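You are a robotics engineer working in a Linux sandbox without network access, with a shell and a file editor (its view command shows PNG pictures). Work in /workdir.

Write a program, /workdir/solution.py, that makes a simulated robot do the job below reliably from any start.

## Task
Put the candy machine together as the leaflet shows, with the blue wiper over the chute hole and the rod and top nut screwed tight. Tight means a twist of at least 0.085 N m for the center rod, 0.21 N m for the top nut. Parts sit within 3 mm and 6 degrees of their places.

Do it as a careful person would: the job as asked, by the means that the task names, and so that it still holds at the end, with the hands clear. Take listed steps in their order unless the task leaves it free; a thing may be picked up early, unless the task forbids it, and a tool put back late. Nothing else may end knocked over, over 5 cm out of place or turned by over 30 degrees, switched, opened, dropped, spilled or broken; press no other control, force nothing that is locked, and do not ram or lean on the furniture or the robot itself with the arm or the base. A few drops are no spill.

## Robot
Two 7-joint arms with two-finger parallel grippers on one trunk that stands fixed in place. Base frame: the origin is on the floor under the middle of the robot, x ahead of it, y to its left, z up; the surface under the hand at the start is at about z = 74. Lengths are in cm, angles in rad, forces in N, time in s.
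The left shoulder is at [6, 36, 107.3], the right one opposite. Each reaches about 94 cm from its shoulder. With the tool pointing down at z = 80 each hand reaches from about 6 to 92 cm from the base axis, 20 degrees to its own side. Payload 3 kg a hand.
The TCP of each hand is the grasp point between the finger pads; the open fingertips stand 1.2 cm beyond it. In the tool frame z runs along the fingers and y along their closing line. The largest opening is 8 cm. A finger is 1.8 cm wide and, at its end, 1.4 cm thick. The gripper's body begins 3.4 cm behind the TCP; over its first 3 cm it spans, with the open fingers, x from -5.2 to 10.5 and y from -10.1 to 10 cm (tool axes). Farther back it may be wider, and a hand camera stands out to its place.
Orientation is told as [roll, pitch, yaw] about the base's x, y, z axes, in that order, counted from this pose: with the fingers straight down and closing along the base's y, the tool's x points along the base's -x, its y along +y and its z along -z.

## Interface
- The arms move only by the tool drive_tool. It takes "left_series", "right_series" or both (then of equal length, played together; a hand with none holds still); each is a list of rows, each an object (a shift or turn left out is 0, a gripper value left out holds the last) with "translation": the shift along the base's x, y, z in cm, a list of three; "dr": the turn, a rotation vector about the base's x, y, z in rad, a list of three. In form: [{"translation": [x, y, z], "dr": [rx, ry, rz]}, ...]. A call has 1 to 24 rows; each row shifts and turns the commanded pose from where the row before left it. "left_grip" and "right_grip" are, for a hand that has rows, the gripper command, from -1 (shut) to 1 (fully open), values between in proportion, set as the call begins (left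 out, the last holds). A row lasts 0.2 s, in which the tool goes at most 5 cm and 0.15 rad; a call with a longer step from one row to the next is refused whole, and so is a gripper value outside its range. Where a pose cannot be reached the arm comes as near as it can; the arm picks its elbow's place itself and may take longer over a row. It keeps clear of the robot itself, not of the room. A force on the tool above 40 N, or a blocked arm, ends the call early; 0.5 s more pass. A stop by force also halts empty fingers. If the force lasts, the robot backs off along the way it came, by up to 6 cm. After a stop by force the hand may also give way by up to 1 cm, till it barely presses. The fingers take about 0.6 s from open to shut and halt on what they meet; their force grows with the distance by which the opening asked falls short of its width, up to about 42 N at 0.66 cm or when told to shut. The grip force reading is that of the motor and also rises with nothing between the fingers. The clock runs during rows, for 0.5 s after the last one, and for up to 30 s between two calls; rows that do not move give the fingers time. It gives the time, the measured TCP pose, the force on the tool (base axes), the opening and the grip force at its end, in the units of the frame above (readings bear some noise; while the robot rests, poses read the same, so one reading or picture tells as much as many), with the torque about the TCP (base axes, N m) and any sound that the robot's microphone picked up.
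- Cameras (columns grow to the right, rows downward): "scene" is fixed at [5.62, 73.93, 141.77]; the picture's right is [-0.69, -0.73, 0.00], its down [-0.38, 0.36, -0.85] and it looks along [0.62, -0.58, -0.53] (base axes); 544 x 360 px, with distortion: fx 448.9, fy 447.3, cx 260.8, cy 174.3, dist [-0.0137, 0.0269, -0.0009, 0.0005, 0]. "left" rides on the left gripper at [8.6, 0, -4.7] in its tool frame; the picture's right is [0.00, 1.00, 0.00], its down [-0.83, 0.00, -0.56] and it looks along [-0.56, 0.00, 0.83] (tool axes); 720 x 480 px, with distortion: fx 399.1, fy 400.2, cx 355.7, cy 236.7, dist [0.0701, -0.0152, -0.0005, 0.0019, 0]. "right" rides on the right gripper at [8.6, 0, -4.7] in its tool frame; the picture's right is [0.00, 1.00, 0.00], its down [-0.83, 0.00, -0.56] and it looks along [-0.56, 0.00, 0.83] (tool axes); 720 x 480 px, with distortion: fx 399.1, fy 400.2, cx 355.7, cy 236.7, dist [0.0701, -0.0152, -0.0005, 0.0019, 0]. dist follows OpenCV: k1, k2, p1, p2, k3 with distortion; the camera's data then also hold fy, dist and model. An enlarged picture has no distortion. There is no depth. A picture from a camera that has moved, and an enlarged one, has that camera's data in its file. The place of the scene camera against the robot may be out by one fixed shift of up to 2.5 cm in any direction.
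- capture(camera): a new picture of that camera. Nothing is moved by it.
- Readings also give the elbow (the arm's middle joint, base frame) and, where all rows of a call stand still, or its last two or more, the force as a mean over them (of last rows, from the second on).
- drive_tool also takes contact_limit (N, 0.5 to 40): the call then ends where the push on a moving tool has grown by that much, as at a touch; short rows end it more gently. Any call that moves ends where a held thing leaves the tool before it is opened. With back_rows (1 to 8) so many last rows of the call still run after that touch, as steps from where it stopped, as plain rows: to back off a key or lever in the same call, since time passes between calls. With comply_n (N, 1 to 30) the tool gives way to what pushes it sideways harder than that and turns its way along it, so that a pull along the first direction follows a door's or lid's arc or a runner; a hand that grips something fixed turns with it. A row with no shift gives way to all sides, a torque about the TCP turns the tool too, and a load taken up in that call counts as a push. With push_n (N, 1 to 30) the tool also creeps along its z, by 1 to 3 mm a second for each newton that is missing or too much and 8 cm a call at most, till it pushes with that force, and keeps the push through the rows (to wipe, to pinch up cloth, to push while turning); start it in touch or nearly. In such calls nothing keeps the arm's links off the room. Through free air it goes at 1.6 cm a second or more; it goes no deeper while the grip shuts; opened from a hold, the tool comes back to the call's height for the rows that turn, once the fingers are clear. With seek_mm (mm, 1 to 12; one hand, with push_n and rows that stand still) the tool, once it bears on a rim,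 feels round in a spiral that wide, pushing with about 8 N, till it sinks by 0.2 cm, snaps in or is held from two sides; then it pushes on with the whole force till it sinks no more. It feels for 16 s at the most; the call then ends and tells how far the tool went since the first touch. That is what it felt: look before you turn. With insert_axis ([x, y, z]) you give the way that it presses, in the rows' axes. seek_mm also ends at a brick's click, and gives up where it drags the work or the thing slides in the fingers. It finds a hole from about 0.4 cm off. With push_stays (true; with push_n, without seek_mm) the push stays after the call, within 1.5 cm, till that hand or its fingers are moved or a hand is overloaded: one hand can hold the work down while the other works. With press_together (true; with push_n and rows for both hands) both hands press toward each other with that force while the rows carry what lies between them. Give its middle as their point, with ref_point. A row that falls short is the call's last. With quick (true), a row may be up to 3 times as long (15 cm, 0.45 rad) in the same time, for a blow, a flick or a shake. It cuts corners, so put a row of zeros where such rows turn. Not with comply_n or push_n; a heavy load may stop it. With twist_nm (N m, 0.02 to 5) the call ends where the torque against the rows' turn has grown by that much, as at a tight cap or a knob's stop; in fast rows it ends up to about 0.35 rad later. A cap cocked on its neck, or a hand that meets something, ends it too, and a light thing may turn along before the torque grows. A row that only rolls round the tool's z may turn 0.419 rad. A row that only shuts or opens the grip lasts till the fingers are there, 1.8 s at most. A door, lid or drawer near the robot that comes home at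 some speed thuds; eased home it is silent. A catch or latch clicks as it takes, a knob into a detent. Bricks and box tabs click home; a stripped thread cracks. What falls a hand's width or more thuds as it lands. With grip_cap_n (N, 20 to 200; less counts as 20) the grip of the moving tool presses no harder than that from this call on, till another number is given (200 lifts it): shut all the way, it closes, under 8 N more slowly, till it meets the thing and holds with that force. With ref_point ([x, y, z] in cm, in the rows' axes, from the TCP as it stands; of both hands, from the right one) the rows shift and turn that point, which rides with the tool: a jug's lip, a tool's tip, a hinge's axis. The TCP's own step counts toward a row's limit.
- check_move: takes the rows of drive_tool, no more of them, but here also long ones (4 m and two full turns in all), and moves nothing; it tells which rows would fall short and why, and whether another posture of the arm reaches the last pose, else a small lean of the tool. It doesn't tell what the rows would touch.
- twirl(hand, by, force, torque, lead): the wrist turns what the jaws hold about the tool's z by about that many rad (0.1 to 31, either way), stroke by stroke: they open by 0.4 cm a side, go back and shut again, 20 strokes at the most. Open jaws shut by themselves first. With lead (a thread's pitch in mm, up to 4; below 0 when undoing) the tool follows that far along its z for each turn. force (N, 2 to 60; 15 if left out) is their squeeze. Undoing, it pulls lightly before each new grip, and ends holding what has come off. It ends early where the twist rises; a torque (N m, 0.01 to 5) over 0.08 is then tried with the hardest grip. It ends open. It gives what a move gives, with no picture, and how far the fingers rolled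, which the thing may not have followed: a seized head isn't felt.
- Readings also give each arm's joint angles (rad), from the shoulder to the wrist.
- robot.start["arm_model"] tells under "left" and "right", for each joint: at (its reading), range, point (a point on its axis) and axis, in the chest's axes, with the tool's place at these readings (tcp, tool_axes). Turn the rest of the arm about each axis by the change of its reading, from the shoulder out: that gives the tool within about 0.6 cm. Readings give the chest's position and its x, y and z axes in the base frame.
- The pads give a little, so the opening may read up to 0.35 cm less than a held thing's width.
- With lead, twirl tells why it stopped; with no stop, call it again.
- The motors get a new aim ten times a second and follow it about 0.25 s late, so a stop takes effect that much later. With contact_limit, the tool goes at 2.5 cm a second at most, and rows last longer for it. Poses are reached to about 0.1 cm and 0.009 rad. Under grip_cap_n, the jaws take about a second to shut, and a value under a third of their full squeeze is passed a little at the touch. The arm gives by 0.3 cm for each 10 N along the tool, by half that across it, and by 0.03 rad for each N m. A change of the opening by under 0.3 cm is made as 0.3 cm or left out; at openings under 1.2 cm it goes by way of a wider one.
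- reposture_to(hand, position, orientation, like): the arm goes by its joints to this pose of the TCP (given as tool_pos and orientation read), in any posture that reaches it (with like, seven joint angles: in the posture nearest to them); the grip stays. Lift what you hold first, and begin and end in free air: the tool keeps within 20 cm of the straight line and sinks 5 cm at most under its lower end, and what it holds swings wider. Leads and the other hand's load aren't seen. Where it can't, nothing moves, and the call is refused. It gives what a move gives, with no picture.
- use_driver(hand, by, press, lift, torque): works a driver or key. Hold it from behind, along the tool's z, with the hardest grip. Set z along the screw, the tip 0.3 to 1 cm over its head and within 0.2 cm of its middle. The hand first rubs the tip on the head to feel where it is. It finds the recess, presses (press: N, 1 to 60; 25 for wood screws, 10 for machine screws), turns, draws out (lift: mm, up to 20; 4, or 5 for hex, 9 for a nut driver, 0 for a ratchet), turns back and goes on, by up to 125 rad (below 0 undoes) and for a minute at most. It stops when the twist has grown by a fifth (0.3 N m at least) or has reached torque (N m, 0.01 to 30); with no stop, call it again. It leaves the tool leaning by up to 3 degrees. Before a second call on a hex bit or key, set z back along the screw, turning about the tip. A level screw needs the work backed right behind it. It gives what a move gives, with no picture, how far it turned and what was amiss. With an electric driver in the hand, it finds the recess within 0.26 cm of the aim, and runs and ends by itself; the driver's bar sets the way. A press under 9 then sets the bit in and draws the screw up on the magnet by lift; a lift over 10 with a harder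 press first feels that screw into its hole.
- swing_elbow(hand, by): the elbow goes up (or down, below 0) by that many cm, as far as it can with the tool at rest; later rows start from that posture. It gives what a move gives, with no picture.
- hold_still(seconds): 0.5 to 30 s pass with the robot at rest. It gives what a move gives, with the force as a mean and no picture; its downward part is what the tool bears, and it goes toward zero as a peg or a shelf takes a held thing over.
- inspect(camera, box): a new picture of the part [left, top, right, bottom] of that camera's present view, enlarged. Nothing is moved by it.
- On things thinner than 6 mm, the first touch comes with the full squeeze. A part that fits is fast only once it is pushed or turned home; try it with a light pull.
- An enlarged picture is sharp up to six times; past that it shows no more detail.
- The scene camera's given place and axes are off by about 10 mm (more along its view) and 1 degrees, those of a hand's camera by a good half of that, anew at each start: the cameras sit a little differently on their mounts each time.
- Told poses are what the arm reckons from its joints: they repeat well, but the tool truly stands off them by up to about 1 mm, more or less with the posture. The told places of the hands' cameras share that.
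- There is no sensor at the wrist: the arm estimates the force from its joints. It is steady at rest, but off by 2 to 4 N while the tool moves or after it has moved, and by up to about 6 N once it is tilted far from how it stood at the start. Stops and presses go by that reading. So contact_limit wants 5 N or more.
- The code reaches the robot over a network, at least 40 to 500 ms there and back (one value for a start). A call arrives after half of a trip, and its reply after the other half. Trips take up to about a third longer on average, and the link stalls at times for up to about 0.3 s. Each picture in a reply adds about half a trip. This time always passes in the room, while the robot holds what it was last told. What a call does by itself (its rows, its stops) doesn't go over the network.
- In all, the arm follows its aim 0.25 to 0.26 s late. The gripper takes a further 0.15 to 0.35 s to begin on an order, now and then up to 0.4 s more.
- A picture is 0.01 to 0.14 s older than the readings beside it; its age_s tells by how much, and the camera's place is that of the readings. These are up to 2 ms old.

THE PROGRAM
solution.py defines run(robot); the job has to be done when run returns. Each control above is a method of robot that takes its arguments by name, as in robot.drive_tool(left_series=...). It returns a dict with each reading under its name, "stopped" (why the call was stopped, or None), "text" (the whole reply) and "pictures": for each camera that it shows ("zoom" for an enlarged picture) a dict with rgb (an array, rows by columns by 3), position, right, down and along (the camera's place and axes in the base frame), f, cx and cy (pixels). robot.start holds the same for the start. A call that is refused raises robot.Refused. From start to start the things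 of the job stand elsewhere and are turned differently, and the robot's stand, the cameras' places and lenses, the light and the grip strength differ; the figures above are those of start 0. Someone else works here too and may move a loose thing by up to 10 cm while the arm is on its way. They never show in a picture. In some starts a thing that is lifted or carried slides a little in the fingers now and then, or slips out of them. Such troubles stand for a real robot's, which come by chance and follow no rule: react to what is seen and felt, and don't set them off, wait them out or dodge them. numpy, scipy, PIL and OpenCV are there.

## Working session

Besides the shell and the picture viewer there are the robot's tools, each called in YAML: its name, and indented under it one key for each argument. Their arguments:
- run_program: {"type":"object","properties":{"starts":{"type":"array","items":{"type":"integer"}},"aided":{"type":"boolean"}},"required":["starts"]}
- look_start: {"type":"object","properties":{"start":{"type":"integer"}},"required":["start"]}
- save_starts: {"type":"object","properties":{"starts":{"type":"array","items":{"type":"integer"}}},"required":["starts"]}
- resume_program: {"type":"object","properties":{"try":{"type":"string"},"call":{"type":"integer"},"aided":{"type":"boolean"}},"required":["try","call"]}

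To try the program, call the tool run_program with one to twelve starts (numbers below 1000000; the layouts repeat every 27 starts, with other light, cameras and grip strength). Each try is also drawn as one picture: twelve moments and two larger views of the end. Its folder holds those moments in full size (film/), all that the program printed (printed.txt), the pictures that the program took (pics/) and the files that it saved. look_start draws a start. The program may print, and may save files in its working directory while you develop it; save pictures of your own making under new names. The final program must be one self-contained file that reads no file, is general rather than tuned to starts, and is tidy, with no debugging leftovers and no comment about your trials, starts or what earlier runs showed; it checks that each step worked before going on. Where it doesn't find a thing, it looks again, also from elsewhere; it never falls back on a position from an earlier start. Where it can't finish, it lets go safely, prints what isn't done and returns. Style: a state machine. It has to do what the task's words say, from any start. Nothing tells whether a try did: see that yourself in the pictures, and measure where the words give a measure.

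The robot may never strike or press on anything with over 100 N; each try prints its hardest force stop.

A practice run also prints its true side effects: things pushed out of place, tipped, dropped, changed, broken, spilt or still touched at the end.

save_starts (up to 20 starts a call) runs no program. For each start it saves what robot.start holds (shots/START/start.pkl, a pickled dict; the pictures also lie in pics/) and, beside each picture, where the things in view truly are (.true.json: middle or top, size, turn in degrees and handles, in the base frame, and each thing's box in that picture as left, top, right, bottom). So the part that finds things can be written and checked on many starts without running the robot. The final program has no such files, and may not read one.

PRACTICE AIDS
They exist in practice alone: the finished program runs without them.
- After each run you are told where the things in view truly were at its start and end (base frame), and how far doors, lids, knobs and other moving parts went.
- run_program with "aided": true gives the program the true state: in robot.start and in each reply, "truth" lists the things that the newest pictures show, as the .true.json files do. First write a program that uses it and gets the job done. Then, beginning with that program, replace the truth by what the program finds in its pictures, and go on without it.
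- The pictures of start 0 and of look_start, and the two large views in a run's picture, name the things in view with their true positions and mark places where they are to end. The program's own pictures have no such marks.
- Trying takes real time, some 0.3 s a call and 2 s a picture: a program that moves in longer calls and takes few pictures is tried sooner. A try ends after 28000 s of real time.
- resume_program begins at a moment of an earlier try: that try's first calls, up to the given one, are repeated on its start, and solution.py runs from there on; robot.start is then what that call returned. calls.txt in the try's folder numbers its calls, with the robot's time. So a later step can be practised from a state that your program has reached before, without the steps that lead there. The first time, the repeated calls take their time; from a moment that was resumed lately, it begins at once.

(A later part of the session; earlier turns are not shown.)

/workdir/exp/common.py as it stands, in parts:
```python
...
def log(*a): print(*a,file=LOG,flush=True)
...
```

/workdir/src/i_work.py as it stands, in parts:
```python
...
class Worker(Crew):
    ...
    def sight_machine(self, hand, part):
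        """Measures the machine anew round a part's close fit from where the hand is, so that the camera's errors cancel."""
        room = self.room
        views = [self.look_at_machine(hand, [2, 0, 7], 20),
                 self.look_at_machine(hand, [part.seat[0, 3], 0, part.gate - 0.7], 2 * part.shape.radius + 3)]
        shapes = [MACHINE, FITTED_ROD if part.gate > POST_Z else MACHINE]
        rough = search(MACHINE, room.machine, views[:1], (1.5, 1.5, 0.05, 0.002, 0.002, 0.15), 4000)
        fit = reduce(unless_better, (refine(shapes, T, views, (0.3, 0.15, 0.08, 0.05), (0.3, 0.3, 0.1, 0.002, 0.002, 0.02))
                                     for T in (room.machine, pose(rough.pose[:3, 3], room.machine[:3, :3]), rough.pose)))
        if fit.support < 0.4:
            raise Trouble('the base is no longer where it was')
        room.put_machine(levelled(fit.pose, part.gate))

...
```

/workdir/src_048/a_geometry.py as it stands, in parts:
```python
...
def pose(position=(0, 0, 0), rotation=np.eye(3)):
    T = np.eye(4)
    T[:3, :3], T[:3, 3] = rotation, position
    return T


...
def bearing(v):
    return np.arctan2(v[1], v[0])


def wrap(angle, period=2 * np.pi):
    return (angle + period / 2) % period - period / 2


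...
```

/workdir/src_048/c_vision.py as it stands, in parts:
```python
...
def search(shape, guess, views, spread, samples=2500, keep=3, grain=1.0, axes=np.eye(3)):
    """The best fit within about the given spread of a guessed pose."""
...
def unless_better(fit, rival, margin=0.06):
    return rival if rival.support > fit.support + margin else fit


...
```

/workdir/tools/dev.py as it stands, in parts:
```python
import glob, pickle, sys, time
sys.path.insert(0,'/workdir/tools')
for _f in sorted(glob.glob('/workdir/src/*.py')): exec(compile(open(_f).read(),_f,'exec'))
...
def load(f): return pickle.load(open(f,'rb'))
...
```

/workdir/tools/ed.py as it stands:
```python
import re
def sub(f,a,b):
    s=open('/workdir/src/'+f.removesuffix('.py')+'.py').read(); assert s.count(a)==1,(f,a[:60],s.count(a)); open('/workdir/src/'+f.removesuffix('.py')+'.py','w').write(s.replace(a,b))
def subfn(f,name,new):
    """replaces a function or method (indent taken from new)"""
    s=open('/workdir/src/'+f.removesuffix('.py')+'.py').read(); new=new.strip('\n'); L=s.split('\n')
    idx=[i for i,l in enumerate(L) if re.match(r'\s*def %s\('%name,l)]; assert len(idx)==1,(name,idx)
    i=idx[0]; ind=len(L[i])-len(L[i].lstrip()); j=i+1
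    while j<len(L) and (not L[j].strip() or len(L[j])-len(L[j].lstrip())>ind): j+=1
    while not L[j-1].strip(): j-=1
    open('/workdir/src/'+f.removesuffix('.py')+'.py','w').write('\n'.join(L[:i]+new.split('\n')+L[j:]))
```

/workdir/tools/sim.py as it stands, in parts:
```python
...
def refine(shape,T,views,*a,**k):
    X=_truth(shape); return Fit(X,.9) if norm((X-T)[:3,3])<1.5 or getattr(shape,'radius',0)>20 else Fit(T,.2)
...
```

```bash
cd /workdir && cat > tools/yaws.py <<'E'
from dev import *
for d in sorted(glob.glob('runs/048_*')+glob.glob('runs/034_*')+glob.glob('runs/031_*')):
    out=[]
    for f in sorted(glob.glob(d+'/s0*.state')):
        S=load(f); M=S['objs'][2].get('machine')
        n=f.split('/')[-1][6:-6]
        if M is not None and (n.startswith(('check','choose'))):
            out.append(('w:' if n=='check_wiper' else '')+f'{np.degrees(wrap(bearing(M[:3,0]),np.pi/4)):.1f}')
    print(d[5:],*out)
E
tools/py tools/yaws.py; sed -n 60,266p src/c_vision.py
```

```text
031_start102 0.0 0.0 0.0 0.2 0.2 -0.1 w:-0.7 -0.8 -1.8 -2.2 -2.2 -2.7 -0.3 -0.8 0.1 0.1 0.1 0.1 0.1 0.1 -3.0 -3.1
031_start105 0.5 0.5 0.5 -0.1 0.4 0.6 0.6 0.3 w:-1.3 -1.4 -1.1 -0.8 -0.8 -1.4 -0.1 -0.2 1.1 0.9 0.9 0.8 0.8 0.1 1.1 1.0
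031_start106 0.3 -0.3 0.3 0.4 -0.2 -0.3 w:-0.5 -1.5 -1.4 -0.9 -0.9 -0.3 -0.3 -0.3 0.7 0.5 0.5 0.5 0.1 -0.3 -0.3 -0.3 0.3 0.3
031_start5006 0.4 -0.3 -0.2 0.0 0.2 -0.1 -0.2 w:-1.3 -1.2 -1.4 -1.1 -1.1 -0.7 -0.7 -0.8 -0.8 -0.8 0.9 0.8 0.8 -0.7 -3.4 -3.1
031_start5012 0.1 -0.1 -0.1 -0.1 -0.5 w:-0.6 -0.6 -0.3 -1.2 -1.2 -1.2 -1.6 -1.8 -2.2 -2.1 -1.8 10.3 10.3 10.3 2.0 -0.0
031_start5017 0.1 -0.2 -0.1 -0.0 -0.2 w:-0.2 1.1 1.4 1.6 1.6 1.6 -0.5 0.3 0.5 0.6 -0.1 -0.1 -0.1 -0.1 0.5 -0.0 0.3
031_start5022 -0.1 -0.1 0.1 0.2 0.3 w:-0.7 -1.5 -1.7 -0.8 -0.8 -0.8 -0.3 -0.2 -0.4 0.3 0.3 0.4 0.4 0.4 0.4 -0.7 -0.4
031_start5024 -0.1 -1.0 -0.3 -0.0 0.0 w:-0.7 -0.5 -0.3 -0.4 -0.4 -1.0 -1.9 -1.1 -1.1 -0.8 -0.6 -0.6 -0.6 -0.6 0.5 -0.9 -0.7
031_start5032 0.4 0.1 0.2 0.8 1.2 1.2 w:1.5 1.5 1.5 0.0 0.0 14.8 -0.0 -0.0 0.8 0.5 0.5 0.2 0.2 0.2 0.1 0.5
031_start82 -0.4 -0.1 -0.0 0.1 0.1 w:0.2 0.1 1.2 1.3 1.3 2.0 1.6 1.2 1.3 1.4 0.8 0.4 0.4 1.9 0.7 0.5
031_start86 0.1 0.1 0.1 -0.1 0.5 -0.2 w:-0.2 -0.0 0.2 -0.2 -0.2 -0.1 -0.2 -0.5 -0.5 -0.5 -0.5 -0.5 -0.5 -0.5 -0.5 -0.3 -0.3
031_start99 -0.5 -0.1 -0.0 -0.8 -0.5 -0.3 w:-0.4 -0.6 -1.6 -1.3 -1.3 -2.1 -0.4 0.6 0.7 0.7 -0.2 -0.1 0.2 0.2 1.1 0.0 0.0
034_start301 0.1 -0.0 -0.0 -0.8 -0.1 -1.1 -0.4 w:-0.2 -0.2 -0.6 -0.4 -0.4 -0.2 -0.2 -0.1 -0.1 -1.1 -1.3 -1.2 -1.2 -1.4 0.2 0.1
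034_start305 0.3 0.3 -0.2 -0.8 -0.0 w:-0.2 -1.8 -1.5 -1.3 -1.3 -2.0 -1.2 -0.1 -0.1 -0.1 8.3 -0.1 -0.1 -0.1 0.4 0.6
034_start310 -0.1 -0.0 0.1 -0.3 -0.5 w:-0.2 1.4 1.2 1.1 1.1 2.3 -0.5 -1.2 -1.6 -1.6 -1.2 -0.8 -0.8 -0.8 0.5 0.6
034_start311 0.3 0.1 0.1 0.0 0.1 w:0.3 0.3 1.2 0.4 0.4 0.4 0.1 0.2 1.2 0.9 0.9 0.1 0.1 0.1 -0.7 -0.7
034_start317 -0.1 0.0 -0.0 -0.0 -0.2 w:0.0 0.0 -0.6 -0.5 -0.5 -0.7 1.3 1.9 1.9 1.9 1.6 11.8 11.8 11.4 0.1 0.5
034_start323 0.5 -1.0 -0.2 -0.3 -0.6 w:-0.9 -0.8 -0.8 -1.1 -1.1 -0.0 -2.6 -2.8 -2.8 -2.8 -1.8 -1.6 -1.5 -2.1 -2.8 -2.5 -2.6 -2.6 -2.6 -3.6 -3.8
034_start328 0.1 -0.0 1.0 0.1 0.3 0.5 w:0.0 0.0 -0.7 0.3 0.3 2.0 2.0 2.0 2.0 2.0 1.0 0.7 0.7 1.8 0.2 -0.0
034_start336 -0.3 0.1 -0.0 -1.3 -0.7 w:0.3 0.1 1.1 0.6 0.6 0.2 -1.4 -1.4 -1.3 -1.3 -1.3 -1.3 -1.3 -1.3 0.8 0.5 -0.9 -1.0
048_start1000 -0.9 -0.8
048_start1012 0.2 -0.0 -0.0 -0.6 0.5 w:0.1 -0.1 -0.1 1.2 0.7 0.7 0.7 1.1 1.1 1.9 1.9 2.1 2.3 2.3 2.3 0.9 -1.6
048_start1013 -0.2 -0.6 -0.3 -0.1 -0.1 -0.1 w:-1.3 -1.4 -0.2 -0.0 -0.0 -0.0 -0.0 -0.1 0.6 0.6 0.6 0.6 0.6 0.6 -1.2 -0.9
048_start1014 0.1 -0.4 -0.1 -0.4 -0.3 w:-0.4 -2.5 -2.6 -3.4 -3.4 -3.4 -3.4 -3.4 -2.3 -2.1 -1.4 -1.5 -1.5 -1.4 0.1 0.4
048_start1015 0.3 0.3 0.4 0.3 0.4 w:0.4 0.6 1.3 -0.1 -0.1 -1.1 -1.1 -1.5 -1.5 -1.5 -1.5 -0.3 -0.3 -0.3 0.4 0.6
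048_start1016 0.1 0.1 0.0 0.1 -0.2 -0.4 0.2 w:-0.3 -0.4 -0.7 -1.4 -1.4 -1.2 -2.2 -2.1 -2.1 -2.0 -1.4 -1.5 -1.5 -1.5 1.0 1.1
048_start1017 -0.1 0.1 0.0 -0.2 -0.7 w:-0.1 -0.1 0.2 0.2 0.2 0.2 0.0 -0.2 0.4 0.6 -0.3 -0.3 -0.3 -0.3 -0.5 0.2 0.3
048_start1018 0.4 0.4 0.2 0.2 0.4 w:0.9 -0.1 -0.9 -1.0 -1.0 -2.2 -2.2 -2.2 0.2 0.2 0.2 0.2 0.2 0.2 -0.3 -0.4
048_start1019 0.5 0.1 0.0 -0.1 -0.1 w:-0.2 -0.2 -0.5 -1.4 -1.4 -2.3 0.6 0.2 0.2 0.2 0.2 0.2 0.2 1.3 1.4 1.4
048_start1020 0.4 0.1 0.1 0.1 -0.0 w:0.3 1.8 1.1 0.2 0.2 0.4 0.1 0.0 0.5 0.4 0.3 0.8 0.8 0.5 -0.8 0.2 0.3
048_start1021 0.2 0.2 0.5 -0.2 -0.2 -0.7 w:-1.5 -2.4 -3.1 -3.8 -3.8 -2.6 -0.1 0.8 1.1 1.1 1.1 1.1 0.7 0.7 -0.7 0.2 0.4
048_start1022 0.2 -0.0 0.0 0.0 -0.1 w:0.1 0.2 0.6 0.8 0.8 1.4 1.4 1.4 1.4 -10.5 -10.5 -10.5 -10.5 -10.9 -1.0 -0.8
        yellowness = sample[:, 0].clip(max=0.3) - sample[:, 1]
        return tones - np.median(sample[yellowness > np.percentile(yellowness, 80) - 0.2], 0)

    def blurred(self, sigma):
        """The picture on a tone scale that favours dark areas, and its gradient noise."""
        step = max(0, round(2 * np.log2(sigma / 0.8)))
        if step not in self._blurred:
            tones = np.log(self.rgb.astype(np.float32) + 24)
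            tones = cv2.GaussianBlur(tones, (0, 0), 0.8 * 2 ** (step / 2))
            noise = np.median(norm(tones[1::3, ::3][:100] - tones[::3, ::3][:100], axis=-1))
            self._blurred[step] = tones, noise + 2e-4
        return self._blurred[step]

    def edge_field(self, slack):
        """For each direction and place, how clear an edge lies within slack pixels."""
        step = max(0, round(np.log2(slack / 1.5)))
        if step not in self._fields:
            shrink = 2 ** max(0, step - 1)
            tones, noise = self.blurred(max(1.1, 0.5 * shrink))
            gx, gy = (cv2.Sobel(tones, cv2.CV_32F, *d) / 8 for d in ((1, 0), (0, 1)))
            xx, yy, xy = (gx * gx).sum(-1), (gy * gy).sum(-1), (gx * gy).sum(-1)
            layers = []
            for a in np.arange(self.DIRECTIONS) * np.pi / self.DIRECTIONS:
                c, s = np.cos(a), np.sin(a)
                across = np.sqrt(abs(s * s * xx + c * c * yy - 2 * c * s * xy))
                along = np.sqrt(abs(c * c * xx + s * s * yy + 2 * c * s * xy))
                edge = np.maximum(across - 1.2 * along - noise, 0).astype(np.float32)
                edge = cv2.dilate(edge / (edge + 5 * noise), np.ones((shrink + 1,) * 2, np.uint8))
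                edge = cv2.GaussianBlur(edge[::shrink, ::shrink], (0, 0), 1.2 if step else 0.7)
                layers.append(edge - 0.5 * cv2.blur(edge, (15, 15)))
            self._fields[step] = np.stack(layers, dtype=np.float16), shrink
        return self._fields[step]

    def sight(self, shape, T):
        """The edge points of a shape at pose T that this view should show."""
        eye = apply(inverse(T), self.eye)
        points, tangents, smooth = shape.edges(eye)
        world = apply(T, points)
        seen = self.contains(self.project(world))
        seen &= norm(np.cross(unit(points - eye), tangents), axis=1) > 0.25
        outward = unit(points * [1, 1, 0]) * np.where(smooth, 0.06, 0.0)[:, None]
        seen[seen] = ~shape.hides((points + outward)[seen], eye, 0.12)
        for other, place in self.screens:
            into = inverse(place)
            seen[seen] = ~other.hides(apply(into, world[seen]), apply(into, self.eye), 0.05)
        return Sight(points[seen], tangents[seen])

    def edges_near(self, pixels, normals, reach):
        """Offsets and strengths of the three best edges across each point."""
        step = max(0.5, reach / 9)
        tones, noise = self.blurred(max(0.8, 0.9 * step))
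        offsets = np.arange(-11, 12) * step
        tangents = normals[:, ::-1] * [1, -1]
        lines = []
        for side in (-1.5, 0, 1.5):
            at = pixels[:, None] + offsets[:, None] * normals[:, None] + side * max(step, 1) * tangents[:, None]
            lines.append(cv2.remap(tones, at.astype(np.float32), None, cv2.INTER_CUBIC, None, cv2.BORDER_REPLICATE))
        mean = sum(lines) / 3
        slope = norm(mean[:, 2:] - mean[:, :-2], axis=-1) / (2 * step)
        sideways = norm(lines[2] - lines[0], axis=-1)[:, 2:-2] / (3 * max(step, 1))
        before, here, after = slope[:, :-2], slope[:, 1:-1], slope[:, 2:]
        peak = (here > before) & (here >= after) & (here > 1.8 * noise) & (sideways < 0.6 * here)
        place = offsets[2:-2] + step * 0.5 * (before - after) / np.minimum(before - 2 * here + after, -1e-9)
        strength = np.where(peak, here / (here + 8 * noise), 0)
        best = np.argsort(-strength, 1)[:, :3]
        return np.take_along_axis(place, best, 1), np.take_along_axis(strength, best, 1)


def picture_normals(view, points, tangents):
    pixels = view.project(points)
    return pixels, unit(view.project(points + 0.01 * tangents) - pixels)[:, ::-1] * [1, -1]


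def nudged(T, steps, pivot):
    """Poses moved by steps (shift, then rotation vector) about a point of their own."""
    T = np.broadcast_to(T, steps.shape[:-1] + (4, 4))
    moved = T.copy()
    moved[..., :3, :3] = turn(steps[..., 3:]) @ T[..., :3, :3]
    moved[..., :3, 3] += steps[..., :3] + (T[..., :3, :3] - moved[..., :3, :3]) @ pivot
    return moved


def paired(shapes, views):
    """Each view with its shape; shapes is one for all views, or a list."""
    return list(zip(shapes if isinstance(shapes, list) else itertools.repeat(shapes), views))


def support(shapes, T, views, tolerance=0.04):
    """The share of the edges that should show at this pose and do."""
    found = []
    for shape, view in paired(shapes, views):
        sight = view.sight(shape, T)
        if len(sight.points):
            pixels, normals = picture_normals(view, apply(T, sight.points), sight.tangents @ T[:3, :3].T)
            limit = max(1.0, tolerance * view.scale(apply(T, shape.middle)))
            offsets, strengths = view.edges_near(pixels, normals, 3 * limit)
            found.append((np.minimum(2.5 * strengths, 1) * np.exp(-0.5 * (offsets / limit) ** 2)).max(1))
    return float(np.concatenate(found).sum() / (sum(map(len, found)) + 8)) / shape.clarity if found else 0.0


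def refine(shapes, T, views, reaches=(0.3, 0.15, 0.08), spread=(2, 2, 2, 1, 1, 1), axes=np.eye(3), anchor=None):
    """Moves a pose till its edges lie on those in the views.

    spread tells how far the shifts along the axes and the turns about them may
    plausibly stray from the anchor pose.
    """
    anchor = T if anchor is None else anchor
    stiffness = np.kron(np.eye(2), axes.T) / np.maximum(spread, 1e-4)[:, None]
    for reach in reaches:
        matches = []
        for shape, view in paired(shapes, views):
            sight = view.sight(shape, T)
            if len(sight.points):
                pixels, normals = picture_normals(view, apply(T, sight.points), sight.tangents @ T[:3, :3].T)
                span = max(3.0, reach * view.scale(apply(T, shape.middle)))
                matches.append((view, sight.points, pixels, normals, span, *view.edges_near(pixels, normals, span)))
        for width in (0.7, 0.5, 0.35, 0.25, 0.18):
            pivot = apply(T, shape.middle)
            rows = [stiffness]
            errors = [stiffness @ np.r_[apply(anchor, shape.middle) - pivot, turn_of(anchor @ inverse(T))]]
            for view, points, pixels, normals, span, offsets, strengths in matches:
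                world = apply(T, points)
                now = view.project(world)
                gaps = offsets - ((now - pixels) * normals).sum(1, keepdims=True)
                weights = strengths / (1 + (gaps / (width * span)) ** 2) ** 2
                pick = np.arange(len(gaps)), weights.argmax(1)
                weight = np.sqrt(weights[pick]) / (width * span)
                slope = np.stack([((view.project(world + 1e-3 * d) - now) * normals).sum(1) for d in np.eye(3)], 1) / 1e-3
                rows.append(np.c_[slope, np.cross(world - pivot, slope)] * weight[:, None])
                errors.append(gaps[pick] * weight)
            step = np.linalg.lstsq(np.concatenate(rows), np.concatenate(errors), rcond=None)[0]
            T = nudged(T, step, shape.middle)
    return Fit(T, support(shapes, T, views))


def likeness(shape, poses, sights, slack):
    """A quick, blurred measure of edge support for many poses at once."""
    total, count = np.zeros(len(poses)), 8
    for view, sight in sights:
        field, shrink = view.edge_field(slack * view.scale(apply(poses[0], shape.middle)))
        keep = np.linspace(0, len(sight.points) - 1, min(len(sight.points), 130)).astype(int)
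        rotations = poses[:, :3, :3].transpose(0, 2, 1)
        world = sight.points[keep] @ rotations + poses[:, None, :3, 3]
        pixels = view.project(world)
        ahead = view.project(world + 0.02 * sight.tangents[keep] @ rotations) - pixels
        layer = np.round(np.arctan2(ahead[..., 1], ahead[..., 0]) * len(field) / np.pi).astype(int) % len(field)
        u, v = np.moveaxis(np.clip(np.round(pixels / shrink), 0, np.array(field.shape[:0:-1]) - 1).astype(int), -1, 0)
        total += (field[layer, v, u] * view.contains(pixels)).sum(1, dtype=float)
        count += len(keep)
    return total / count


def scatter(shape, guess, spread, samples, axes):
    """Poses within a spread of shifts and turns; the last turn is about the shape's own axis."""
    steps = np.random.default_rng(0).uniform(-1, 1, (samples, 6)) * spread
    steps[0] = 0
    poses = nudged(guess, steps * [1, 1, 1, 1, 1, 0] @ np.kron(np.eye(2), axes.T), shape.middle)
    poses[:, :3, :3] = poses[:, :3, :3] @ turn(steps[:, 5:] * UP)
    return poses


def search(shape, guess, views, spread, samples=2500, keep=3, grain=1.0, axes=np.eye(3)):
    """The best fit within about the given spread of a guessed pose."""
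    chance = np.random.default_rng(0)
    spread = np.array(spread, float)
    poses = scatter(shape, guess, spread, samples, axes)
    sights = [(view, view.sight(shape, guess)) for view in views]
    lever = np.array([1, 1, 1] + [1 / shape.radius] * 3)
    for slack in grain * np.array([0.35, 0.2, 0.1]):
        leaders = distinct(shape, poses, likeness(shape, poses, sights, slack), 12, 1.5 * slack)
        steps = chance.normal(size=(len(leaders), 90, 6)) * np.minimum(0.6 * slack * lever, spread / 2)
        steps[:, 0] = 0
        poses = nudged(np.repeat(leaders, 90, 0), steps.reshape(-1, 6) @ np.kron(np.eye(2), axes.T), shape.middle)
    leaders = distinct(shape, poses, likeness(shape, poses, sights, 0.08 * grain), keep, 0.25 * grain)
    reaches = grain * np.array([0.3, 0.15, 0.08])
    return best_fit(refine(shape, T, views, reaches, spread, axes) for T in leaders)


def search_among(shape, guesses, views, spread, samples=2500):
    """The best fit round the likeliest of several guesses, with the spread told along the shape's own axes."""
    def promise(guess):
        sights = [(view, view.sight(shape, guess)) for view in views]
        return likeness(shape, scatter(shape, guess, np.array(spread), 700, guess[:3, :3]), sights, 0.35).max()

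    likeliest = sorted(guesses, key=promise)[-3:] if len(guesses) > 3 else guesses
    return best_fit(search(shape, guess, views, spread, samples, 2, axes=guess[:3, :3]) for guess in likeliest)


def best_fit(fits):
    return max(fits, key=lambda fit: fit.support)


def unless_better(fit, rival, margin=0.06):
    return rival if rival.support > fit.support + margin else fit


def distinct(shape, poses, scores, count, apart):
    """The best poses that differ from one another by more than apart (cm, at the rim)."""
    marks = (poses[:, :3] @ np.array([[0, 0, shape.radius], [0, 0, 0], [0, shape.height, 0], [1, 1, 1]]))
    marks[:, :, 2] *= shape.keyed
    chosen, scores = [], scores.copy()
    while len(chosen) < count and np.isfinite(scores.max()):
        chosen.append(scores.argmax())
        scores[norm(marks - marks[chosen[-1]], axis=1).max(1) < apart] = -np.inf
    return poses[chosen]
```

```bash
cd /workdir && python - <<'E'
import glob,re
for f in sorted(glob.glob('runs/048_*/log.txt')+glob.glob('runs/034_*/log.txt')+glob.glob('runs/031_*/log.txt')):
    g=[];st=''
    for l in open(f):
        if l.startswith('=='): st=' '.join(l.split()[1:3])
        m=re.search(r'refine (machine|fittedrod) v\[(\d+), (\d+)\] s=(\S+) .* yaw (\S+) d',l)
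        if m:
            if g and g[0][0]!=m[2]: g=[]
            g.append((m[2],float(m[4]),float(m[5])))
            if len(g)==3:
                b=g[1] if g[1][1]>g[0][1]+.06 else g[0]
                if g[2][1]>b[1]+0.045 and abs((g[2][2]-b[2]+180)%360-180)>3: print(f[5:-8],st,g)
E
```

```text
034_start305 CHECK rod [('58', 0.66, 178.0), ('58', 0.66, 178.0), ('58', 0.71, -178.8)]
034_start305 FIT nut [('88', 0.66, 179.6), ('88', 0.66, 179.6), ('88', 0.72, -171.7)]
034_start305 CHECK nut [('90', 0.62, -172.7), ('90', 0.63, -172.9), ('90', 0.7, 179.9)]
034_start317 CHECK nut [('85', 0.65, -178.0), ('85', 0.65, -178.0), ('85', 0.72, -168.2)]
034_start317 FIT dish [('95', 0.23, -168.8), ('95', 0.25, -168.9), ('95', 0.62, -179.9)]
048_start1012 FIT dish [('112', 0.57, -179.1), ('112', 0.36, -178.9), ('112', 0.63, 175.5)]
048_start1014 FIT nut [('83', 0.66, 178.6), ('83', 0.66, 178.6), ('83', 0.72, -170.1)]
048_start1014 CHECK nut [('85', 0.74, 178.5), ('85', 0.74, 178.5), ('85', 0.79, -175.0)]
048_start1016 CHECK lid [('94', 0.7, 178.0), ('94', 0.71, 178.0), ('94', 0.75, 171.3)]
048_start1022 CHECK lid [('79', 0.7, -179.3), ('79', 0.7, -179.3), ('79', 0.77, 169.5)]
048_start1022 FIT dish [('97', 0.29, 168.1), ('97', 0.27, 168.9), ('97', 0.64, 179.0)]
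```

```bash
cd /workdir && cat src/a_geometry.py src/b_models.py
```

```text
"""Assembles the candy machine of the leaflet with a two-armed robot.

Every part is found by fitting a model of its edges to hand camera pictures. The
same fit tells how a part sits in the fingers and whether it ended in its place.
Lengths are in cm and angles in rad; a pose is a 4 x 4 matrix.
"""
import copy
import itertools
from collections import Counter, namedtuple
from contextlib import suppress
from dataclasses import dataclass, replace
from enum import Enum, auto
from functools import cached_property, reduce

import cv2
import numpy as np
from scipy.spatial.transform import Rotation

UP = np.array([0.0, 0.0, 1.0])
OVERTURN = np.diag([1.0, -1.0, -1.0, 1.0])
rad = np.radians
norm = np.linalg.norm
inverse = np.linalg.inv


# ---------------------------------------------------------------- geometry

def unit(v):
    return v / np.maximum(norm(v, axis=-1, keepdims=True), 1e-9)


def dot(a, b):
    return (a * b).sum(-1)


def turn(vector):
    return Rotation.from_rotvec(vector).as_matrix()


def turn_of(matrix):
    return Rotation.from_matrix(matrix[..., :3, :3]).as_rotvec()


def turn_onto(a, b):
    """The shortest rotation that takes direction a to direction b."""
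    axis = np.cross(a, b)
    return turn(unit(axis) * np.arctan2(norm(axis), np.dot(a, b)))


def pose(position=(0, 0, 0), rotation=np.eye(3)):
    T = np.eye(4)
    T[:3, :3], T[:3, 3] = rotation, position
    return T


def spin(angle):
    return pose(rotation=turn(UP * angle))


def lift(height):
    return pose(UP * height)


def apply(T, points):
    return np.asarray(points, float) @ T[:3, :3].T + T[:3, 3]


def shifted(poses, by):
    poses = np.array(poses)
    poses[..., :3, 3] += by
    return poses


def heading(angle):
    return np.array([np.cos(angle), np.sin(angle), 0.0])


def bearing(v):
    return np.arctan2(v[1], v[0])


def wrap(angle, period=2 * np.pi):
    return (angle + period / 2) % period - period / 2


def angle_between(a, b):
    return np.arctan2(norm(np.cross(a, b)), np.dot(a, b))


def lean_of(T):
    """The angle of a pose's z axis from straight up."""
    return angle_between(T[:3, 2], UP)


def levelled(T, height=0.0):
    """The pose set upright about the point at a height on its axis."""
    return pose(apply(T, height * UP) - height * UP) @ spin(bearing(T[:3, 0]))


def polygon(radius, corners, phase=0.0, centre=(0, 0)):
    a = phase + np.arange(corners) * 2 * np.pi / corners
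    return np.c_[np.cos(a), np.sin(a)] * radius + centre


def box(x0, x1, y0, y1):
    return np.array([[x0, y0], [x1, y0], [x1, y1], [x0, y1]], float)


# ---------------------------------------------------------------- shapes

class Region:
    """A filled polygon that answers quickly whether points lie in it."""
    CELL = 0.02

    def __init__(self, outline):
        outline = np.asarray(outline, float)
        self.corner = outline.min(0) - 3 * self.CELL
        cells = (outline - self.corner) / self.CELL
        self.grid = np.zeros(cells.max(0).astype(int)[::-1] + 4, np.uint8)
        cv2.fillPoly(self.grid, [np.round(cells).astype(np.int32)], 1)

    def holds(self, a, b):
        rows, columns = self.grid.shape
        i = np.clip((b - self.corner[1]) / self.CELL + 0.5, 0, rows - 1).astype(int)
        j = np.clip((a - self.corner[0]) / self.CELL + 0.5, 0, columns - 1).astype(int)
        return self.grid[i, j] > 0


class Shape:
    """A solid round its z axis, with prisms added or cut, and the edges that it shows."""

    def __init__(self, radius, height, profile=None, spacing=0.2, keyed=False):
        self.radius, self.height, self.spacing, self.keyed = radius, height, spacing, keyed
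        self.middle = UP * height / 2
        self.clarity = 1.0
        self.lathe = None if profile is None else Region(profile)
        self.prisms, self.blocks = [], []
        self.points, self.tangents = np.zeros((0, 3)), np.zeros((0, 3))
        self.flanks = np.zeros((0, 4))
        self.bulges = []

    def prism(self, outline, z0, z1, solid=True):
        self.prisms.append((Region(outline), z0, z1, solid))
        self.blocks.append([(x, y, z) for x, y in outline for z in (z0, z1)])

    def _edge(self, points, tangents):
        self.points = np.r_[self.points, points]
        self.tangents = np.r_[self.tangents, tangents]

    def _steps(self, length):
        count = max(1, int(round(length / self.spacing)))
        return (np.arange(count)[:, None] + 0.5) / count

    def line(self, a, b):
        a, b = np.array(a, float), np.array(b, float)
        points = a + self._steps(norm(b - a)) * (b - a)
        self._edge(points, np.tile(unit(b - a), (len(points), 1)))

    def outline(self, corners, z):
        for a, b in zip(corners, np.roll(corners, -1, 0)):
            self.line([*a, z], [*b, z])

    def uprights(self, corners, z0, z1):
        for a in corners:
            self.line([*a, z0], [*a, z1])

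    def rim(self, r, z, centre=(0, 0), span=(-np.pi, np.pi)):
        a = span[0] + self._steps(r * (span[1] - span[0]))[:, 0] * (span[1] - span[0])
        c, s = np.cos(a), np.sin(a)
        self._edge(np.c_[centre[0] + r * c, centre[1] + r * s, z + 0 * a], np.c_[-s, c, 0 * a])

    def flank(self, *profile):
        """A round wall, whose outline in a picture depends on the viewpoint."""
        for a, b in itertools.pairwise(np.array(profile, float)):
            points = a + self._steps(norm(b - a)) * (b - a)
            self.flanks = np.r_[self.flanks, np.c_[points, np.tile(unit(b - a), (len(points), 1))]]

    def bulge(self, radius, half_height, centre, z0, z1):
        """An ellipsoid's wall between the heights z0 and z1."""
        self.bulges.append((np.array([radius, radius, half_height]), UP * centre, z0, z1))

    def edges(self, eye):
        """Points and directions of all edges and outlines as seen from eye."""
        r, z, dr, dz = self.flanks.T
        cosine = (dz * r - dr * (z - eye[2])) / (dz * np.hypot(*eye[:2]) + 1e-9)
        points, tangents = [self.points], [self.tangents]
        seen = abs(cosine) < 0.98
        for side in (1, -1):
            a = bearing(eye) + side * np.arccos(cosine[seen])
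            c, s = np.cos(a), np.sin(a)
            points.append(np.c_[r[seen] * c, r[seen] * s, z[seen]])
            tangents.append(np.c_[dr[seen] * c, dr[seen] * s, dz[seen]])
        for axes, centre, z0, z1 in self.bulges:
            to_eye = (eye - centre) / axes
            share = 1 / max(to_eye @ to_eye, 1.01)
            a = 2 * np.pi * self._steps(2 * np.pi * axes[0])
            u, v = turn_onto(UP, unit(to_eye)).T[:2]
            ring = centre + axes * (share * to_eye + np.sqrt(1 - share) * (np.cos(a) * u + np.sin(a) * v))
            kept = (ring[:, 2] > z0) & (ring[:, 2] < z1)
            points.append(ring[kept])
            tangents.append(unit(axes * (np.cos(a) * v - np.sin(a) * u))[kept])
        points, tangents = np.concatenate(points), np.concatenate(tangents)
        return points, tangents, np.arange(len(points)) >= len(self.points)

    def holds(self, points):
        x, y, z = np.moveaxis(points, -1, 0)
        inside = self.lathe.holds(np.hypot(x, y), z) if self.lathe else np.zeros(z.shape, bool)
        for region, z0, z1, solid in self.prisms:
            inside[(z > z0) & (z < z1) & region.holds(x, y)] = solid
        return inside

    def hides(self, points, eye, start=0.0):
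        """Whether the solid lies between the points and the eye (all in its own frame)."""
        rays = unit(eye - points)
        bound = np.hypot(self.radius, self.height / 2)
        closest = ((self.middle - points) * rays).sum(1)
        near = np.maximum(closest - bound, start)
        far = np.maximum(np.minimum(closest + bound, norm(eye - points, axis=1)), near)
        depth = near[:, None] + (far - near)[:, None] * np.linspace(0, 1, 90)
        return self.holds(points[:, None] + depth[..., None] * rays[:, None]).any(1)


# ---------------------------------------------------------------- models of the things

def turned(profile, rims, flanks, spacing, keyed=False):
    """A shape from its profile, with the indices of its sharp rims and its round walls."""
    profile = np.array(profile, float)
    shape = Shape(*profile.max(0), profile, spacing, keyed)
    for i in rims:
        shape.rim(*profile[i])
    for i in flanks:
        shape.flank(profile[i], profile[i + 1])
    return shape


def hexagon(across_flats):
    return polygon(across_flats / np.sqrt(3), 6)


def square(side):
    return polygon(side / np.sqrt(2), 4, np.pi / 4)


def gear_shape():
    shape = Shape(2.45, 2.8, [(0, 0), (2.2, 0), (2.2, 0.78), (0, 0.78)], 0.12, keyed=True)
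    hub = hexagon(2.2)
    shape.prism(hub, 0.7, 2.78)
    shape.prism(polygon(0.55, 24), -1, 4, solid=False)
    shape.uprights(hub, 0.78, 2.78)
    for z in (0.78, 2.78):
        shape.outline(hub, z)
    for z in (0, 2.78):
        shape.rim(0.547, z)
    for a in np.arange(24) * np.pi / 12:
        tooth = box(2.2, 2.44, -0.117, 0.117) @ turn(UP * a)[:2, :2].T
        shape.prism(tooth, 0, 0.78)
        shape.line([*tooth[1], 0], [*tooth[1], 0.78])
        for z in (0, 0.78):
            shape.rim(2.2, z, span=(a + 0.06, a + 0.2))
            for start, end in itertools.pairwise(tooth):
                shape.line([*start, z], [*end, z])
    return shape


def wheel_shape():
    shape = turned([(0, 0), (4.4, 0), (4.4, 1.1), (1.853, 1.1), (1.853, 2.395), (0, 2.395)],
                   [1, 2, 3, 4], [1, 3], 0.2, keyed=True)
    for centre in polygon(3.095, 6):
        shape.prism(polygon(0.98, 24, 0, centre), -1, 3, solid=False)
        shape.rim(0.977, 0, centre)
        shape.rim(0.977, 1.1, centre)
    shape.spacing = 0.1
    hole = hexagon(2.307)
    shape.prism(hole, -1, 3, solid=False)
    shape.outline(hole, 0)
    shape.outline(hole, 2.395)
    shape.uprights(hole, 0, 2.395)
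    return shape


def wiper_shape():
    """The hub stands on the z axis and the fan points along x."""
    shape = turned([(0, 0), (1.3, 0), (1.3, 1.7), (0, 1.7)], [2], [1], 0.1, keyed=True)
    shape.radius = 4.4
    half = 1.043
    shape.prism([(0, 0)] + [4.39 * heading(a)[:2] for a in np.linspace(-half, half, 20)], 0, 0.24)
    shape.prism(square(0.77), -1, 3, solid=False)
    shape.outline(square(0.77), 0)
    shape.outline(square(0.77), 1.7)
    shape.rim(1.3, 0, span=(1.1, 2 * np.pi - 1.1))
    shape.rim(1.3, 0.24, span=(-1, 1))
    shape.spacing = 0.15
    for z in (0, 0.24):
        shape.rim(4.39, z, span=(-half, half))
        for a in (-half, half):
            shape.line(1.3 * heading(a) + UP * z, 4.39 * heading(a) + UP * z)
    return shape


def rod_shape(foot=0.0):
    profile = [(0, 0), (0.697, 0), (0.697, 1.58), (0.697, 8.58), (0.28, 8.58), (0.28, 10.7), (0.2, 10.9), (0, 10.9)]
    shape = turned(np.add(profile, (0, foot)), [], [1, 2, 4], 0.16)
    shape.spacing = 0.07
    for r, z in ((0.697, 0), (0.697, 1.58), (0.697, 8.58), (0.24, 10.85)):
        shape.rim(r, foot + z)
    return shape


def globe_shape():
    """Clear, so it hides nothing and its edges are faint."""
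    shape = Shape(6.6, 11.15, None, 0.25)
    shape.clarity = 0.75
    shape.bulge(6.53, 5.72, 4.41, 1.0, 9.5)
    shape.bulge(6.24, 5.45, 4.41, 1.2, 9.3)
    shape.rim(5.18, 0)
    shape.spacing = 0.14
    for r in (2.39, 2.7):
        shape.rim(r, 11.15)
        shape.flank((r, 9.9), (r, 11.15))
    return shape


def lid_shape():
    shape = turned([(0.357, 0.59), (1.89, 0.59), (1.89, 0), (2.145, 0), (2.3, 0.195), (2.3, 0.59), (2.895, 0.59),
                    (2.895, 1.39), (0.357, 1.595)], range(8), [4, 6], 0.14)
    shape.spacing = 0.07
    shape.rim(0.357, 1.595)
    return shape


def nut_shape():
    return turned([(0.3, 0), (0.79, 0), (0.79, 0.63), (1.4, 0.63), (1.4, 1.53), (1.2, 1.99), (0, 2.25), (0, 1.4),
                   (0.3, 1.4)], [0, 1, 3, 4, 5], [1, 3, 4], 0.08)


def dish_shape():
    return turned([(0, 0), (2.097, 0), (2.097, 0.73), (2.7, 2.0), (2.537, 2.0), (1.89, 0.3), (0, 0.3)],
                  [1, 3, 4, 5], [1, 2], 0.14)


SEAT_X, FLOOR_Z, LEDGE_Z, RIM_Z, SQUARE_Z, POST_Z = 9.41, 6.98, 9.56, 10.1, 11.9, 13.1


def machine_shape():
    """The base stands on the table with its post on the z axis and its chute along x."""
    shape = turned([(0, 0), (6.2, 0), (6.2, 0.95), (5.9, 0.95), (5.4, 7.5), (5.7, LEDGE_Z), (5.7, RIM_Z),
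                    (5.284, RIM_Z), (5.284, LEDGE_Z), (4.583, LEDGE_Z), (4.583, FLOOR_Z), (0.5, FLOOR_Z),
                    (0.5, 10.07), (0.3, 10.07), (0.3, POST_Z), (0, POST_Z)], [5, 6, 7, 9], [], 0.25, keyed=True)
    shape.radius = 7.0
    shape.spacing = 0.12
    shape.rim(1.04, FLOOR_Z, (3.1, 0))
    shape.rim(0.506, 10.07)
    shape.flank((0.31, 12.0), (0.31, 12.9))
    shape.prism(square(0.685), 10, SQUARE_Z)
    shape.outline(square(0.685), SQUARE_Z)
    shape.uprights(square(0.685), 10.07, SQUARE_Z)
    shape.prism(box(5, 6.39, -1.6, 1.6), 3.45, 5.49)
    for side in (-1.608, 1.608):
        shape.line([6.39, side, 3.45], [6.39, side, 5.49])
    for z in (3.45, 5.49):
        shape.line([6.39, -1.608, z], [6.39, 1.608, z])
    shape.spacing = 0.2
    for r in (2.237, 2.597):
        shape.rim(r, 1.306, (SEAT_X, 0))
    shape.rim(3.36, 0.32, (SEAT_X, 0), (-1.2, 1.2))
    return shape


LEAFLET_LEAN, LEAFLET_HALF = rad(30), 21.0


def leaflet_shape():
    """Its foot lies along y, and it faces x."""
    shape = Shape(LEAFLET_HALF, 1.0, None, 0.6, keyed=True)
    top = 29.7 * np.array([-np.sin(LEAFLET_LEAN), 0, np.cos(LEAFLET_LEAN)])
    left, right = np.array([[0, -LEAFLET_HALF, 0.3], [0, LEAFLET_HALF, 0.3]])
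    for a, b in itertools.pairwise([left + top, left, right, right + top]):
        shape.line(a, b)
    return shape


def pads_shape(width):
    """The edges of the two dark finger pads in the tool frame, at an opening."""
    shape = Shape(6.0, 0.6, None, 0.05, keyed=True)
    for side in (-1, 1):
        for a, b in (((0.862, 0.949, -0.45), (0.862, 0.949, 0.85)), ((0.89, 0.1, -0.55), (0.89, 0.8, -0.55)),
                     ((-0.89, 0.1, -0.54), (-0.89, 0.72, -0.54)), ((0.72, 0.1, 1.097), (0.72, 0.8, 1.097)),
                     ((0.7, 0.804, -0.583), (-0.7, 0.804, -0.583)), ((-0.35, 0, -0.53), (-0.78, 0, -0.53))):
            shape.line(*((np.array(p) + [0, width / 2, 0]) * [1, side, 1] for p in (a, b)))
    return shape


def fingers_shape(width):
    """The room that the fingers take up in the tool frame, for what they hide."""
    shape = Shape(width / 2 + 3.5, 1.4)
    shape.middle = np.zeros(3)
    for side in (-1, 1):
        for z0, z1, half, inner, outer in ((-0.65, 1.28, 0.95, -0.04, 1.55), (-1.6, -0.6, 1.05, 0.6, 2.1),
                                           (-3.5, -1.6, 1.15, 0.6, 2.9)):
            shape.prism(box(-half, half, side * (width / 2 + inner), side * (width / 2 + outer)), z0, z1)
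    return shape


MACHINE = machine_shape()
FITTED_ROD = rod_shape(SQUARE_Z)
```

```bash
cd /workdir && cat src/g_find.py; cat tools/build.sh; python -m pyflakes --version
```

```text
# ---------------------------------------------------------------- finding things by their colour

CELL = 0.25
FLAT, TUMBLED = rad([0, 18, 180, 162]), rad([120, 90, 140, 42, 65])

Sighting = namedtuple('Sighting', 'score point patch ground', defaults=[BOARD_Z / 2])


class Chart:
    """A level grid in some frame, onto which views are laid as if all lay at one height."""

    def __init__(self, frame, x0, x1, y0, y1):
        self.frame = frame
        x, y = np.meshgrid(np.arange(x0, x1, CELL), np.arange(y0, y1, CELL), indexing='ij')
        self.cells = np.stack([x, y, 0 * x], -1)

    def laid(self, view, layer, height):
        """A layer of the view's size as it lies on the grid."""
        pixels = view.project(apply(self.frame @ lift(height), self.cells)).astype(np.float32)
        return cv2.remap(layer.astype(np.float32), pixels, None, cv2.INTER_LINEAR)


def ring_mean(values, inner, outer):
    reach = int(outer / CELL) + 1
    distance = CELL * np.hypot(*np.mgrid[-reach:reach + 1, -reach:reach + 1])
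    kernel = ((distance >= inner) & (distance <= outer)).astype(np.float32)
    return cv2.filter2D(values, -1, kernel / kernel.sum(), borderType=cv2.BORDER_CONSTANT)


def machine_guesses(view, table):
    """Poses of the machine that the red in a view suggests."""
    chart = Chart(lift(table), 15, 105, -85, 85)
    red = np.clip((view.tones[..., 0] - 0.3) / 0.3, 0, 1) * view.free()
    layers = [chart.laid(view, red, z) for z in (0.6, 4.5, 9)]
    score = sum(ring_mean(layer, 0, 5.6) for layer in layers) / 3
    if score.max() < 0.5:
        return []
    centre = chart.cells.reshape(-1, 3)[score.argmax()] + table * UP
    tongue = ring_mean(layers[0], 0, 3.0)
    yaws = bearing(view.eye - centre) + rad(np.arange(-110, 111, 2))
    cells = np.round(((centre + SEAT_X * np.array([heading(yaw) for yaw in yaws])) - chart.cells[0, 0]) / CELL)
    red = tongue[tuple(np.clip(cells[:, :2].astype(int), 0, np.array(tongue.shape) - 1).T)]
    return [pose(centre) @ spin(yaws[np.convolve(red, np.hanning(15), 'same').argmax()])]


def unlike_wood(view):
    return ((view.tones / [0.08, 0.13, 0.5]) ** 2).sum(-1)


def tinted(view, colour):
    """For each pixel, how much more it is like a colour than like wood."""
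    colour = np.array(colour)
    off = (((view.tones - colour) / (0.25 * abs(colour) + [0.1, 0.1, 0.4])) ** 2).sum(-1)
    return 1 / (1 + np.exp(np.minimum(off - np.minimum(unlike_wood(view), 7), 30)))


def table_bounds(room, views):
    """How far the table is seen to reach from the machine, to the first long edge: back, front, left and right."""
    chart = Chart(room.frame, -45, 45, -90, 90)
    frees = [view.free(solid.corners for solid in room.solids()) for view in views]
    seen = sum(chart.laid(view, free, 0) for view, free in zip(views, frees))[..., None]
    tones = sum(chart.laid(view, free[..., None] * view.tones / [0.08, 0.13, 0.3], 0) for view, free in zip(views, frees))
    tones = np.where(seen > 0.5, tones / np.maximum(seen, 0.5), np.nan)
    x, y = chart.cells[:, 0, 0], chart.cells[0, :, 1]
    bounds = []
    for places, lines in ((x, tones[:, abs(y) < 50]), (y, tones[abs(x) < 25].swapaxes(0, 1))):
        steps = norm(np.roll(lines, 3, 0) - np.roll(lines, -3, 0), axis=-1)
        edges = np.array([np.isfinite(line).sum() < 20 or np.nanpercentile(line, 25) > 1 for line in steps])
        for outward in (-1, 1):
            bounds.append(outward * float(abs(places[edges & (outward * places > 16)]).min(initial=places[-1]) + 0.5))
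    return tuple(bounds)


def sightings(room, views, part, patch, count=4):
    """Where on the table there is a spot like the patch, likeliest first."""
    chart, radius, height = Chart(room.frame, *room.bounds), patch.radius, patch.height
    hulls = [solid.corners for solid in room.solids(part)]
    low, high = np.reshape(room.bounds, (2, 2)).T
    total, weight = 0.0, 0.25
    for view in views:
        ground = apply(inverse(room.frame), view.at_height(np.mgrid[:view.size[0], :view.size[1]].T, room.table))
        free = view.free(hulls) * ((ground[..., :2] > low + 0.5) & (ground[..., :2] < high - 0.5)).all(-1)
        tint = tinted(view, patch.colour)
        layers = (tint * free, np.maximum(tint, 0.7 * (unlike_wood(view) > 7)) * free, free)
        tint, alien, free = (chart.laid(view, layer, height) for layer in layers)
        seen = ring_mean(free, 0, radius)
        score = ring_mean(tint, 0, radius) / np.maximum(seen, 0.3)
        for inner, outer, share in ((radius + 0.5, radius + 1.7, 0.7), (radius + 1.7, radius + 5, 0.2)):
            score -= share * ring_mean(alien, inner, outer) / np.maximum(ring_mean(free, inner, outer), 0.3)
        total, weight = total + seen * score, weight + seen
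    score, found = total / weight, []
    while len(found) < count and score.max() > 0.1:
        best = chart.cells.reshape(-1, 3)[score.argmax()]
        found.append(Sighting(float(score.max()), apply(room.frame, best + height * UP), patch))
        score[norm(chart.cells - best, axis=-1) < radius + 2] = 0
    return found


def last_sighting(part):
    return Sighting(0.0, part.mark(), part.patch)


def sighting_on_machine(room, views, part):
    """Where round its seat a part's colour shows best, as if it had fallen there."""
    x, _, z = part.seat[:3, 3]
    patch, ground = part.lying or part.patch, z if z > POST_Z else min(z, LEDGE_Z)
    chart = Chart(room.machine @ pose([x, 0, ground + patch.height]), -9, 9, -9, 9)
    tint = np.mean([chart.laid(view, tinted(view, patch.colour) * view.free(), 0) for view in views], 0)
    score = ring_mean(tint, 0, patch.radius) * (norm(chart.cells, axis=-1) < 4.5)
    return Sighting(float(score.max()), apply(chart.frame, chart.cells.reshape(-1, 3)[score.argmax()]), patch, ground)


def has_strayed(room, views, part):
    """Whether a part that waits on the table should show in the views and does not."""
    if part.pose is None or part.placed or not any(view.contains(view.project(part.mark()), 40) for view in views):
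        return False
    return all(norm((sighting.point - part.mark())[:2]) > 2 for sighting in sightings(room, views, part, part.patch))


def plain_spots(room, views, radius):
    """Places on the table, each with a cost that grows where its colour is uneven, as on a board's edge."""
    chart = Chart(room.frame, *room.bounds)
    frees = [view.free() for view in views]
    seen = sum(chart.laid(view, free, BOARD_Z / 2) for view, free in zip(views, frees))
    tones = sum(chart.laid(view, free[..., None] * view.tones / [0.03, 0.03, 0.08], BOARD_Z / 2)
                for view, free in zip(views, frees)) / np.maximum(seen, 0.5)[..., None]
    uneven = (ring_mean(tones ** 2, 0, radius) - ring_mean(tones, 0, radius) ** 2).sum(-1)
    cost = np.where(ring_mean(seen.clip(max=1), 0, radius + 4) > 0.97, uneven, np.inf)
    cost[chart.cells[..., 0] < -3] = np.inf
    cells, cost = chart.cells[::12, ::12].reshape(-1, 3), cost[::12, ::12].ravel()
    return [(cost[i], apply(room.frame, cells[i])) for i in cost.argsort()[:80] if np.isfinite(cost[i])]


def resting(room, part, sighting, lean):
    """Poses in which a part may rest at a lean with its patch where that was seen."""
    directions = max(1, round(22 * np.sin(lean)))
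    for k, yaw, mark in itertools.product(range(directions), likely_yaws(part)[0], sighting.patch.marks):
        T = pose(rotation=turn(lean * heading(2 * np.pi * k / directions))) @ spin(yaw)
        shift = sighting.point - apply(T, mark)
        rise = room.table + sighting.ground - apply(T, part.points())[:, 2].min() - shift[2]
        if abs(rise) < 2.2:
            yield shifted(T, shift + rise * UP)


def likely_yaws(part):
    """The turns about its axis at which to try a part's shape, and the spread round each."""
    yaws = np.arange(12) * np.pi / 6 if part.turns == 1 else [0.0]
    return yaws, np.pi / len(yaws) / part.turns if part.turns else 0.001


def settled(shape, fit, views):
    """A fit with the support that it has when each view may be a little off by itself."""
    fit = refine(shape, fit.pose, views, (0.15, 0.08))
    alone = [refine(shape, fit.pose, [view], (0.2, 0.12, 0.08), (0.1, 0.1, 0.1, 0.01, 0.01, 0.01)) for view in views]
    return Fit(fit.pose, max(fit.support, np.mean([each.support for each in alone])))


def recognise_leaning(room, part, sighting, views, leans):
    fits = [Fit(pose(sighting.point), 0.0)]
    for lean in leans:
        guesses = list(resting(room, part, sighting, lean))
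        spread = (1.0, 1.0, 0.6 if lean in FLAT else 1.1, 0.16, 0.16, likely_yaws(part)[1])
        if guesses:
            fits.append(settled(part.shape, search_among(part.shape, guesses, views, spread), views))
        if fits[-1].support > 0.85:
            break
    return best_fit(fits)


def right_way_up(part, fit, views):
    """A part has much the same outline either way up. Gives the fit or its reverse, whichever explains more."""
    def evidence(each):
        return each.support * sum(len(view.sight(part.shape, each.pose).points) for view in views) ** 0.2

    _, bottom, top, *_ = part.drums[0]
    reverse = fit.pose @ lift(bottom + top) @ OVERTURN
    spread = (0.25, 0.25, 0.6, 0.1, 0.1, likely_yaws(part)[1])
    return max(fit, settled(part.shape, search_among(part.shape, [reverse], views, spread), views), key=evidence)


def recognise(room, part, sighting, views, fallen):
    """The best fit of a part at a sighting: either way up, flat or on an edge, and if it may have fallen, on its side."""
    leans = np.r_[FLAT, TUMBLED] if fallen else FLAT
    fit = recognise_leaning(room, part, sighting, views, leans)
    if 0.3 < fit.support < 0.75:
        closer = sighting._replace(point=apply(fit.pose, np.mean(sighting.patch.marks, 0)))
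        fit = best_fit([fit, recognise_leaning(room, part, closer, views, leans)])
    return right_way_up(part, fit, views)


def recognise_at_seat(room, part, views):
    """The best fit of a part that is in its seat or caught above it."""
    yaws, between = likely_yaws(part)
    guesses = [room.machine @ part.seat @ lift(height) @ spin(yaw) for height in (0.3, 1.5, 2.7, 3.9, 5.1) for yaw in yaws]
    return settled(part.shape, search_among(part.shape, guesses, views, (0.7, 0.7, 0.7, 0.2, 0.2, between)), views)


#!/bin/bash
# build.sh [experiment.py] : solution.py from src (without z_*.py if an experiment is given)
cd /workdir
if [ -n "$1" ]; then cat $(ls src/*.py) exp/common.py "$1" > solution.py; else cat src/*.py > solution.py; fi
python -m py_compile solution.py && wc -l solution.py
python3.13: No module named pyflakes
```

```bash
cd /workdir && python - <<'E'
import sys; sys.path.insert(0,'/workdir/tools')
from ed import *
sub('i_work','''        fit = reduce(unless_better, (refine(shapes, T, views, (0.3, 0.15, 0.08, 0.05), (0.3, 0.3, 0.1, 0.002, 0.002, 0.02))
                                     for T in (room.machine, pose(rough.pose[:3, 3], room.machine[:3, :3]), rough.pose)))
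''','''        stayed, slid, swivelled = (refine(shapes, T, views, (0.3, 0.15, 0.08, 0.05), (0.3, 0.3, 0.1, 0.002, 0.002, 0.02))
                                   for T in (room.machine, pose(rough.pose[:3, 3], room.machine[:3, :3]), rough.pose))
        fit = unless_better(unless_better(stayed, slid), swivelled, 0.1)
''')
sub('a_geometry','from functools import cached_property, reduce','from functools import cached_property')
E
grep -n "reduce" src/*.py; tools/build.sh; rm -rf src_052; cp -r src src_052; OMP_NUM_THREADS=1 OPENBLAS_NUM_THREADS=1 timeout 500 tools/py tools/sim.py 1,22,14,20 1 1 3 2>&1 | cut -c1-200
```

```text
2377 solution.py
1/3 ok t=1224+36 e=11.1 (PICK nut y=31 j=[-0.4  0.5 -0.4  2.4 -0.   0.6 -0.7]) sw=4 j2=-0.62 hh=11SET_DOWN gear right [ 51.  -8. 105.] out=1
    [PREPARE ] HIT left -3
    [PREPARE ] HIT left -2
    [PREPARE ] HIT left -4
    [SURVEY ] HIT left -4
    [SURVEY ] reposture
    [PICK gear] reposture
    [PASS_OVER gear] HIT left -4
    [PASS_OVER gear] HIT left -3
22/3 ok t=1344+38 e=6.0 (SURVEY  y=42 j=[-0.5  0.4  0.4  1.9 -0.2  0.9 -2.8]) sw=12 j2=-0.18 hh=9SET_DOWN nut right [ 56.  -7. 103.] out=1
    [LOCATE nut] reposture
    [FINISH dish] reposture
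14/3 ok t=1160+29 e=0.9 (SURVEY  y=47 j=[-0.1  0.7  0.2  1.1 -0.2  1.3 -2. ]) sw=4 j2=-0.15 hh=19 out=0
20/3 ok t=1087+28 e=0.9 (SURVEY  y=42 j=[ 0.2 -0.1 -0.3  2.4 -0.1  0.8 -0.5]) sw=2 j2=-0.15 hh=22 out=0
```

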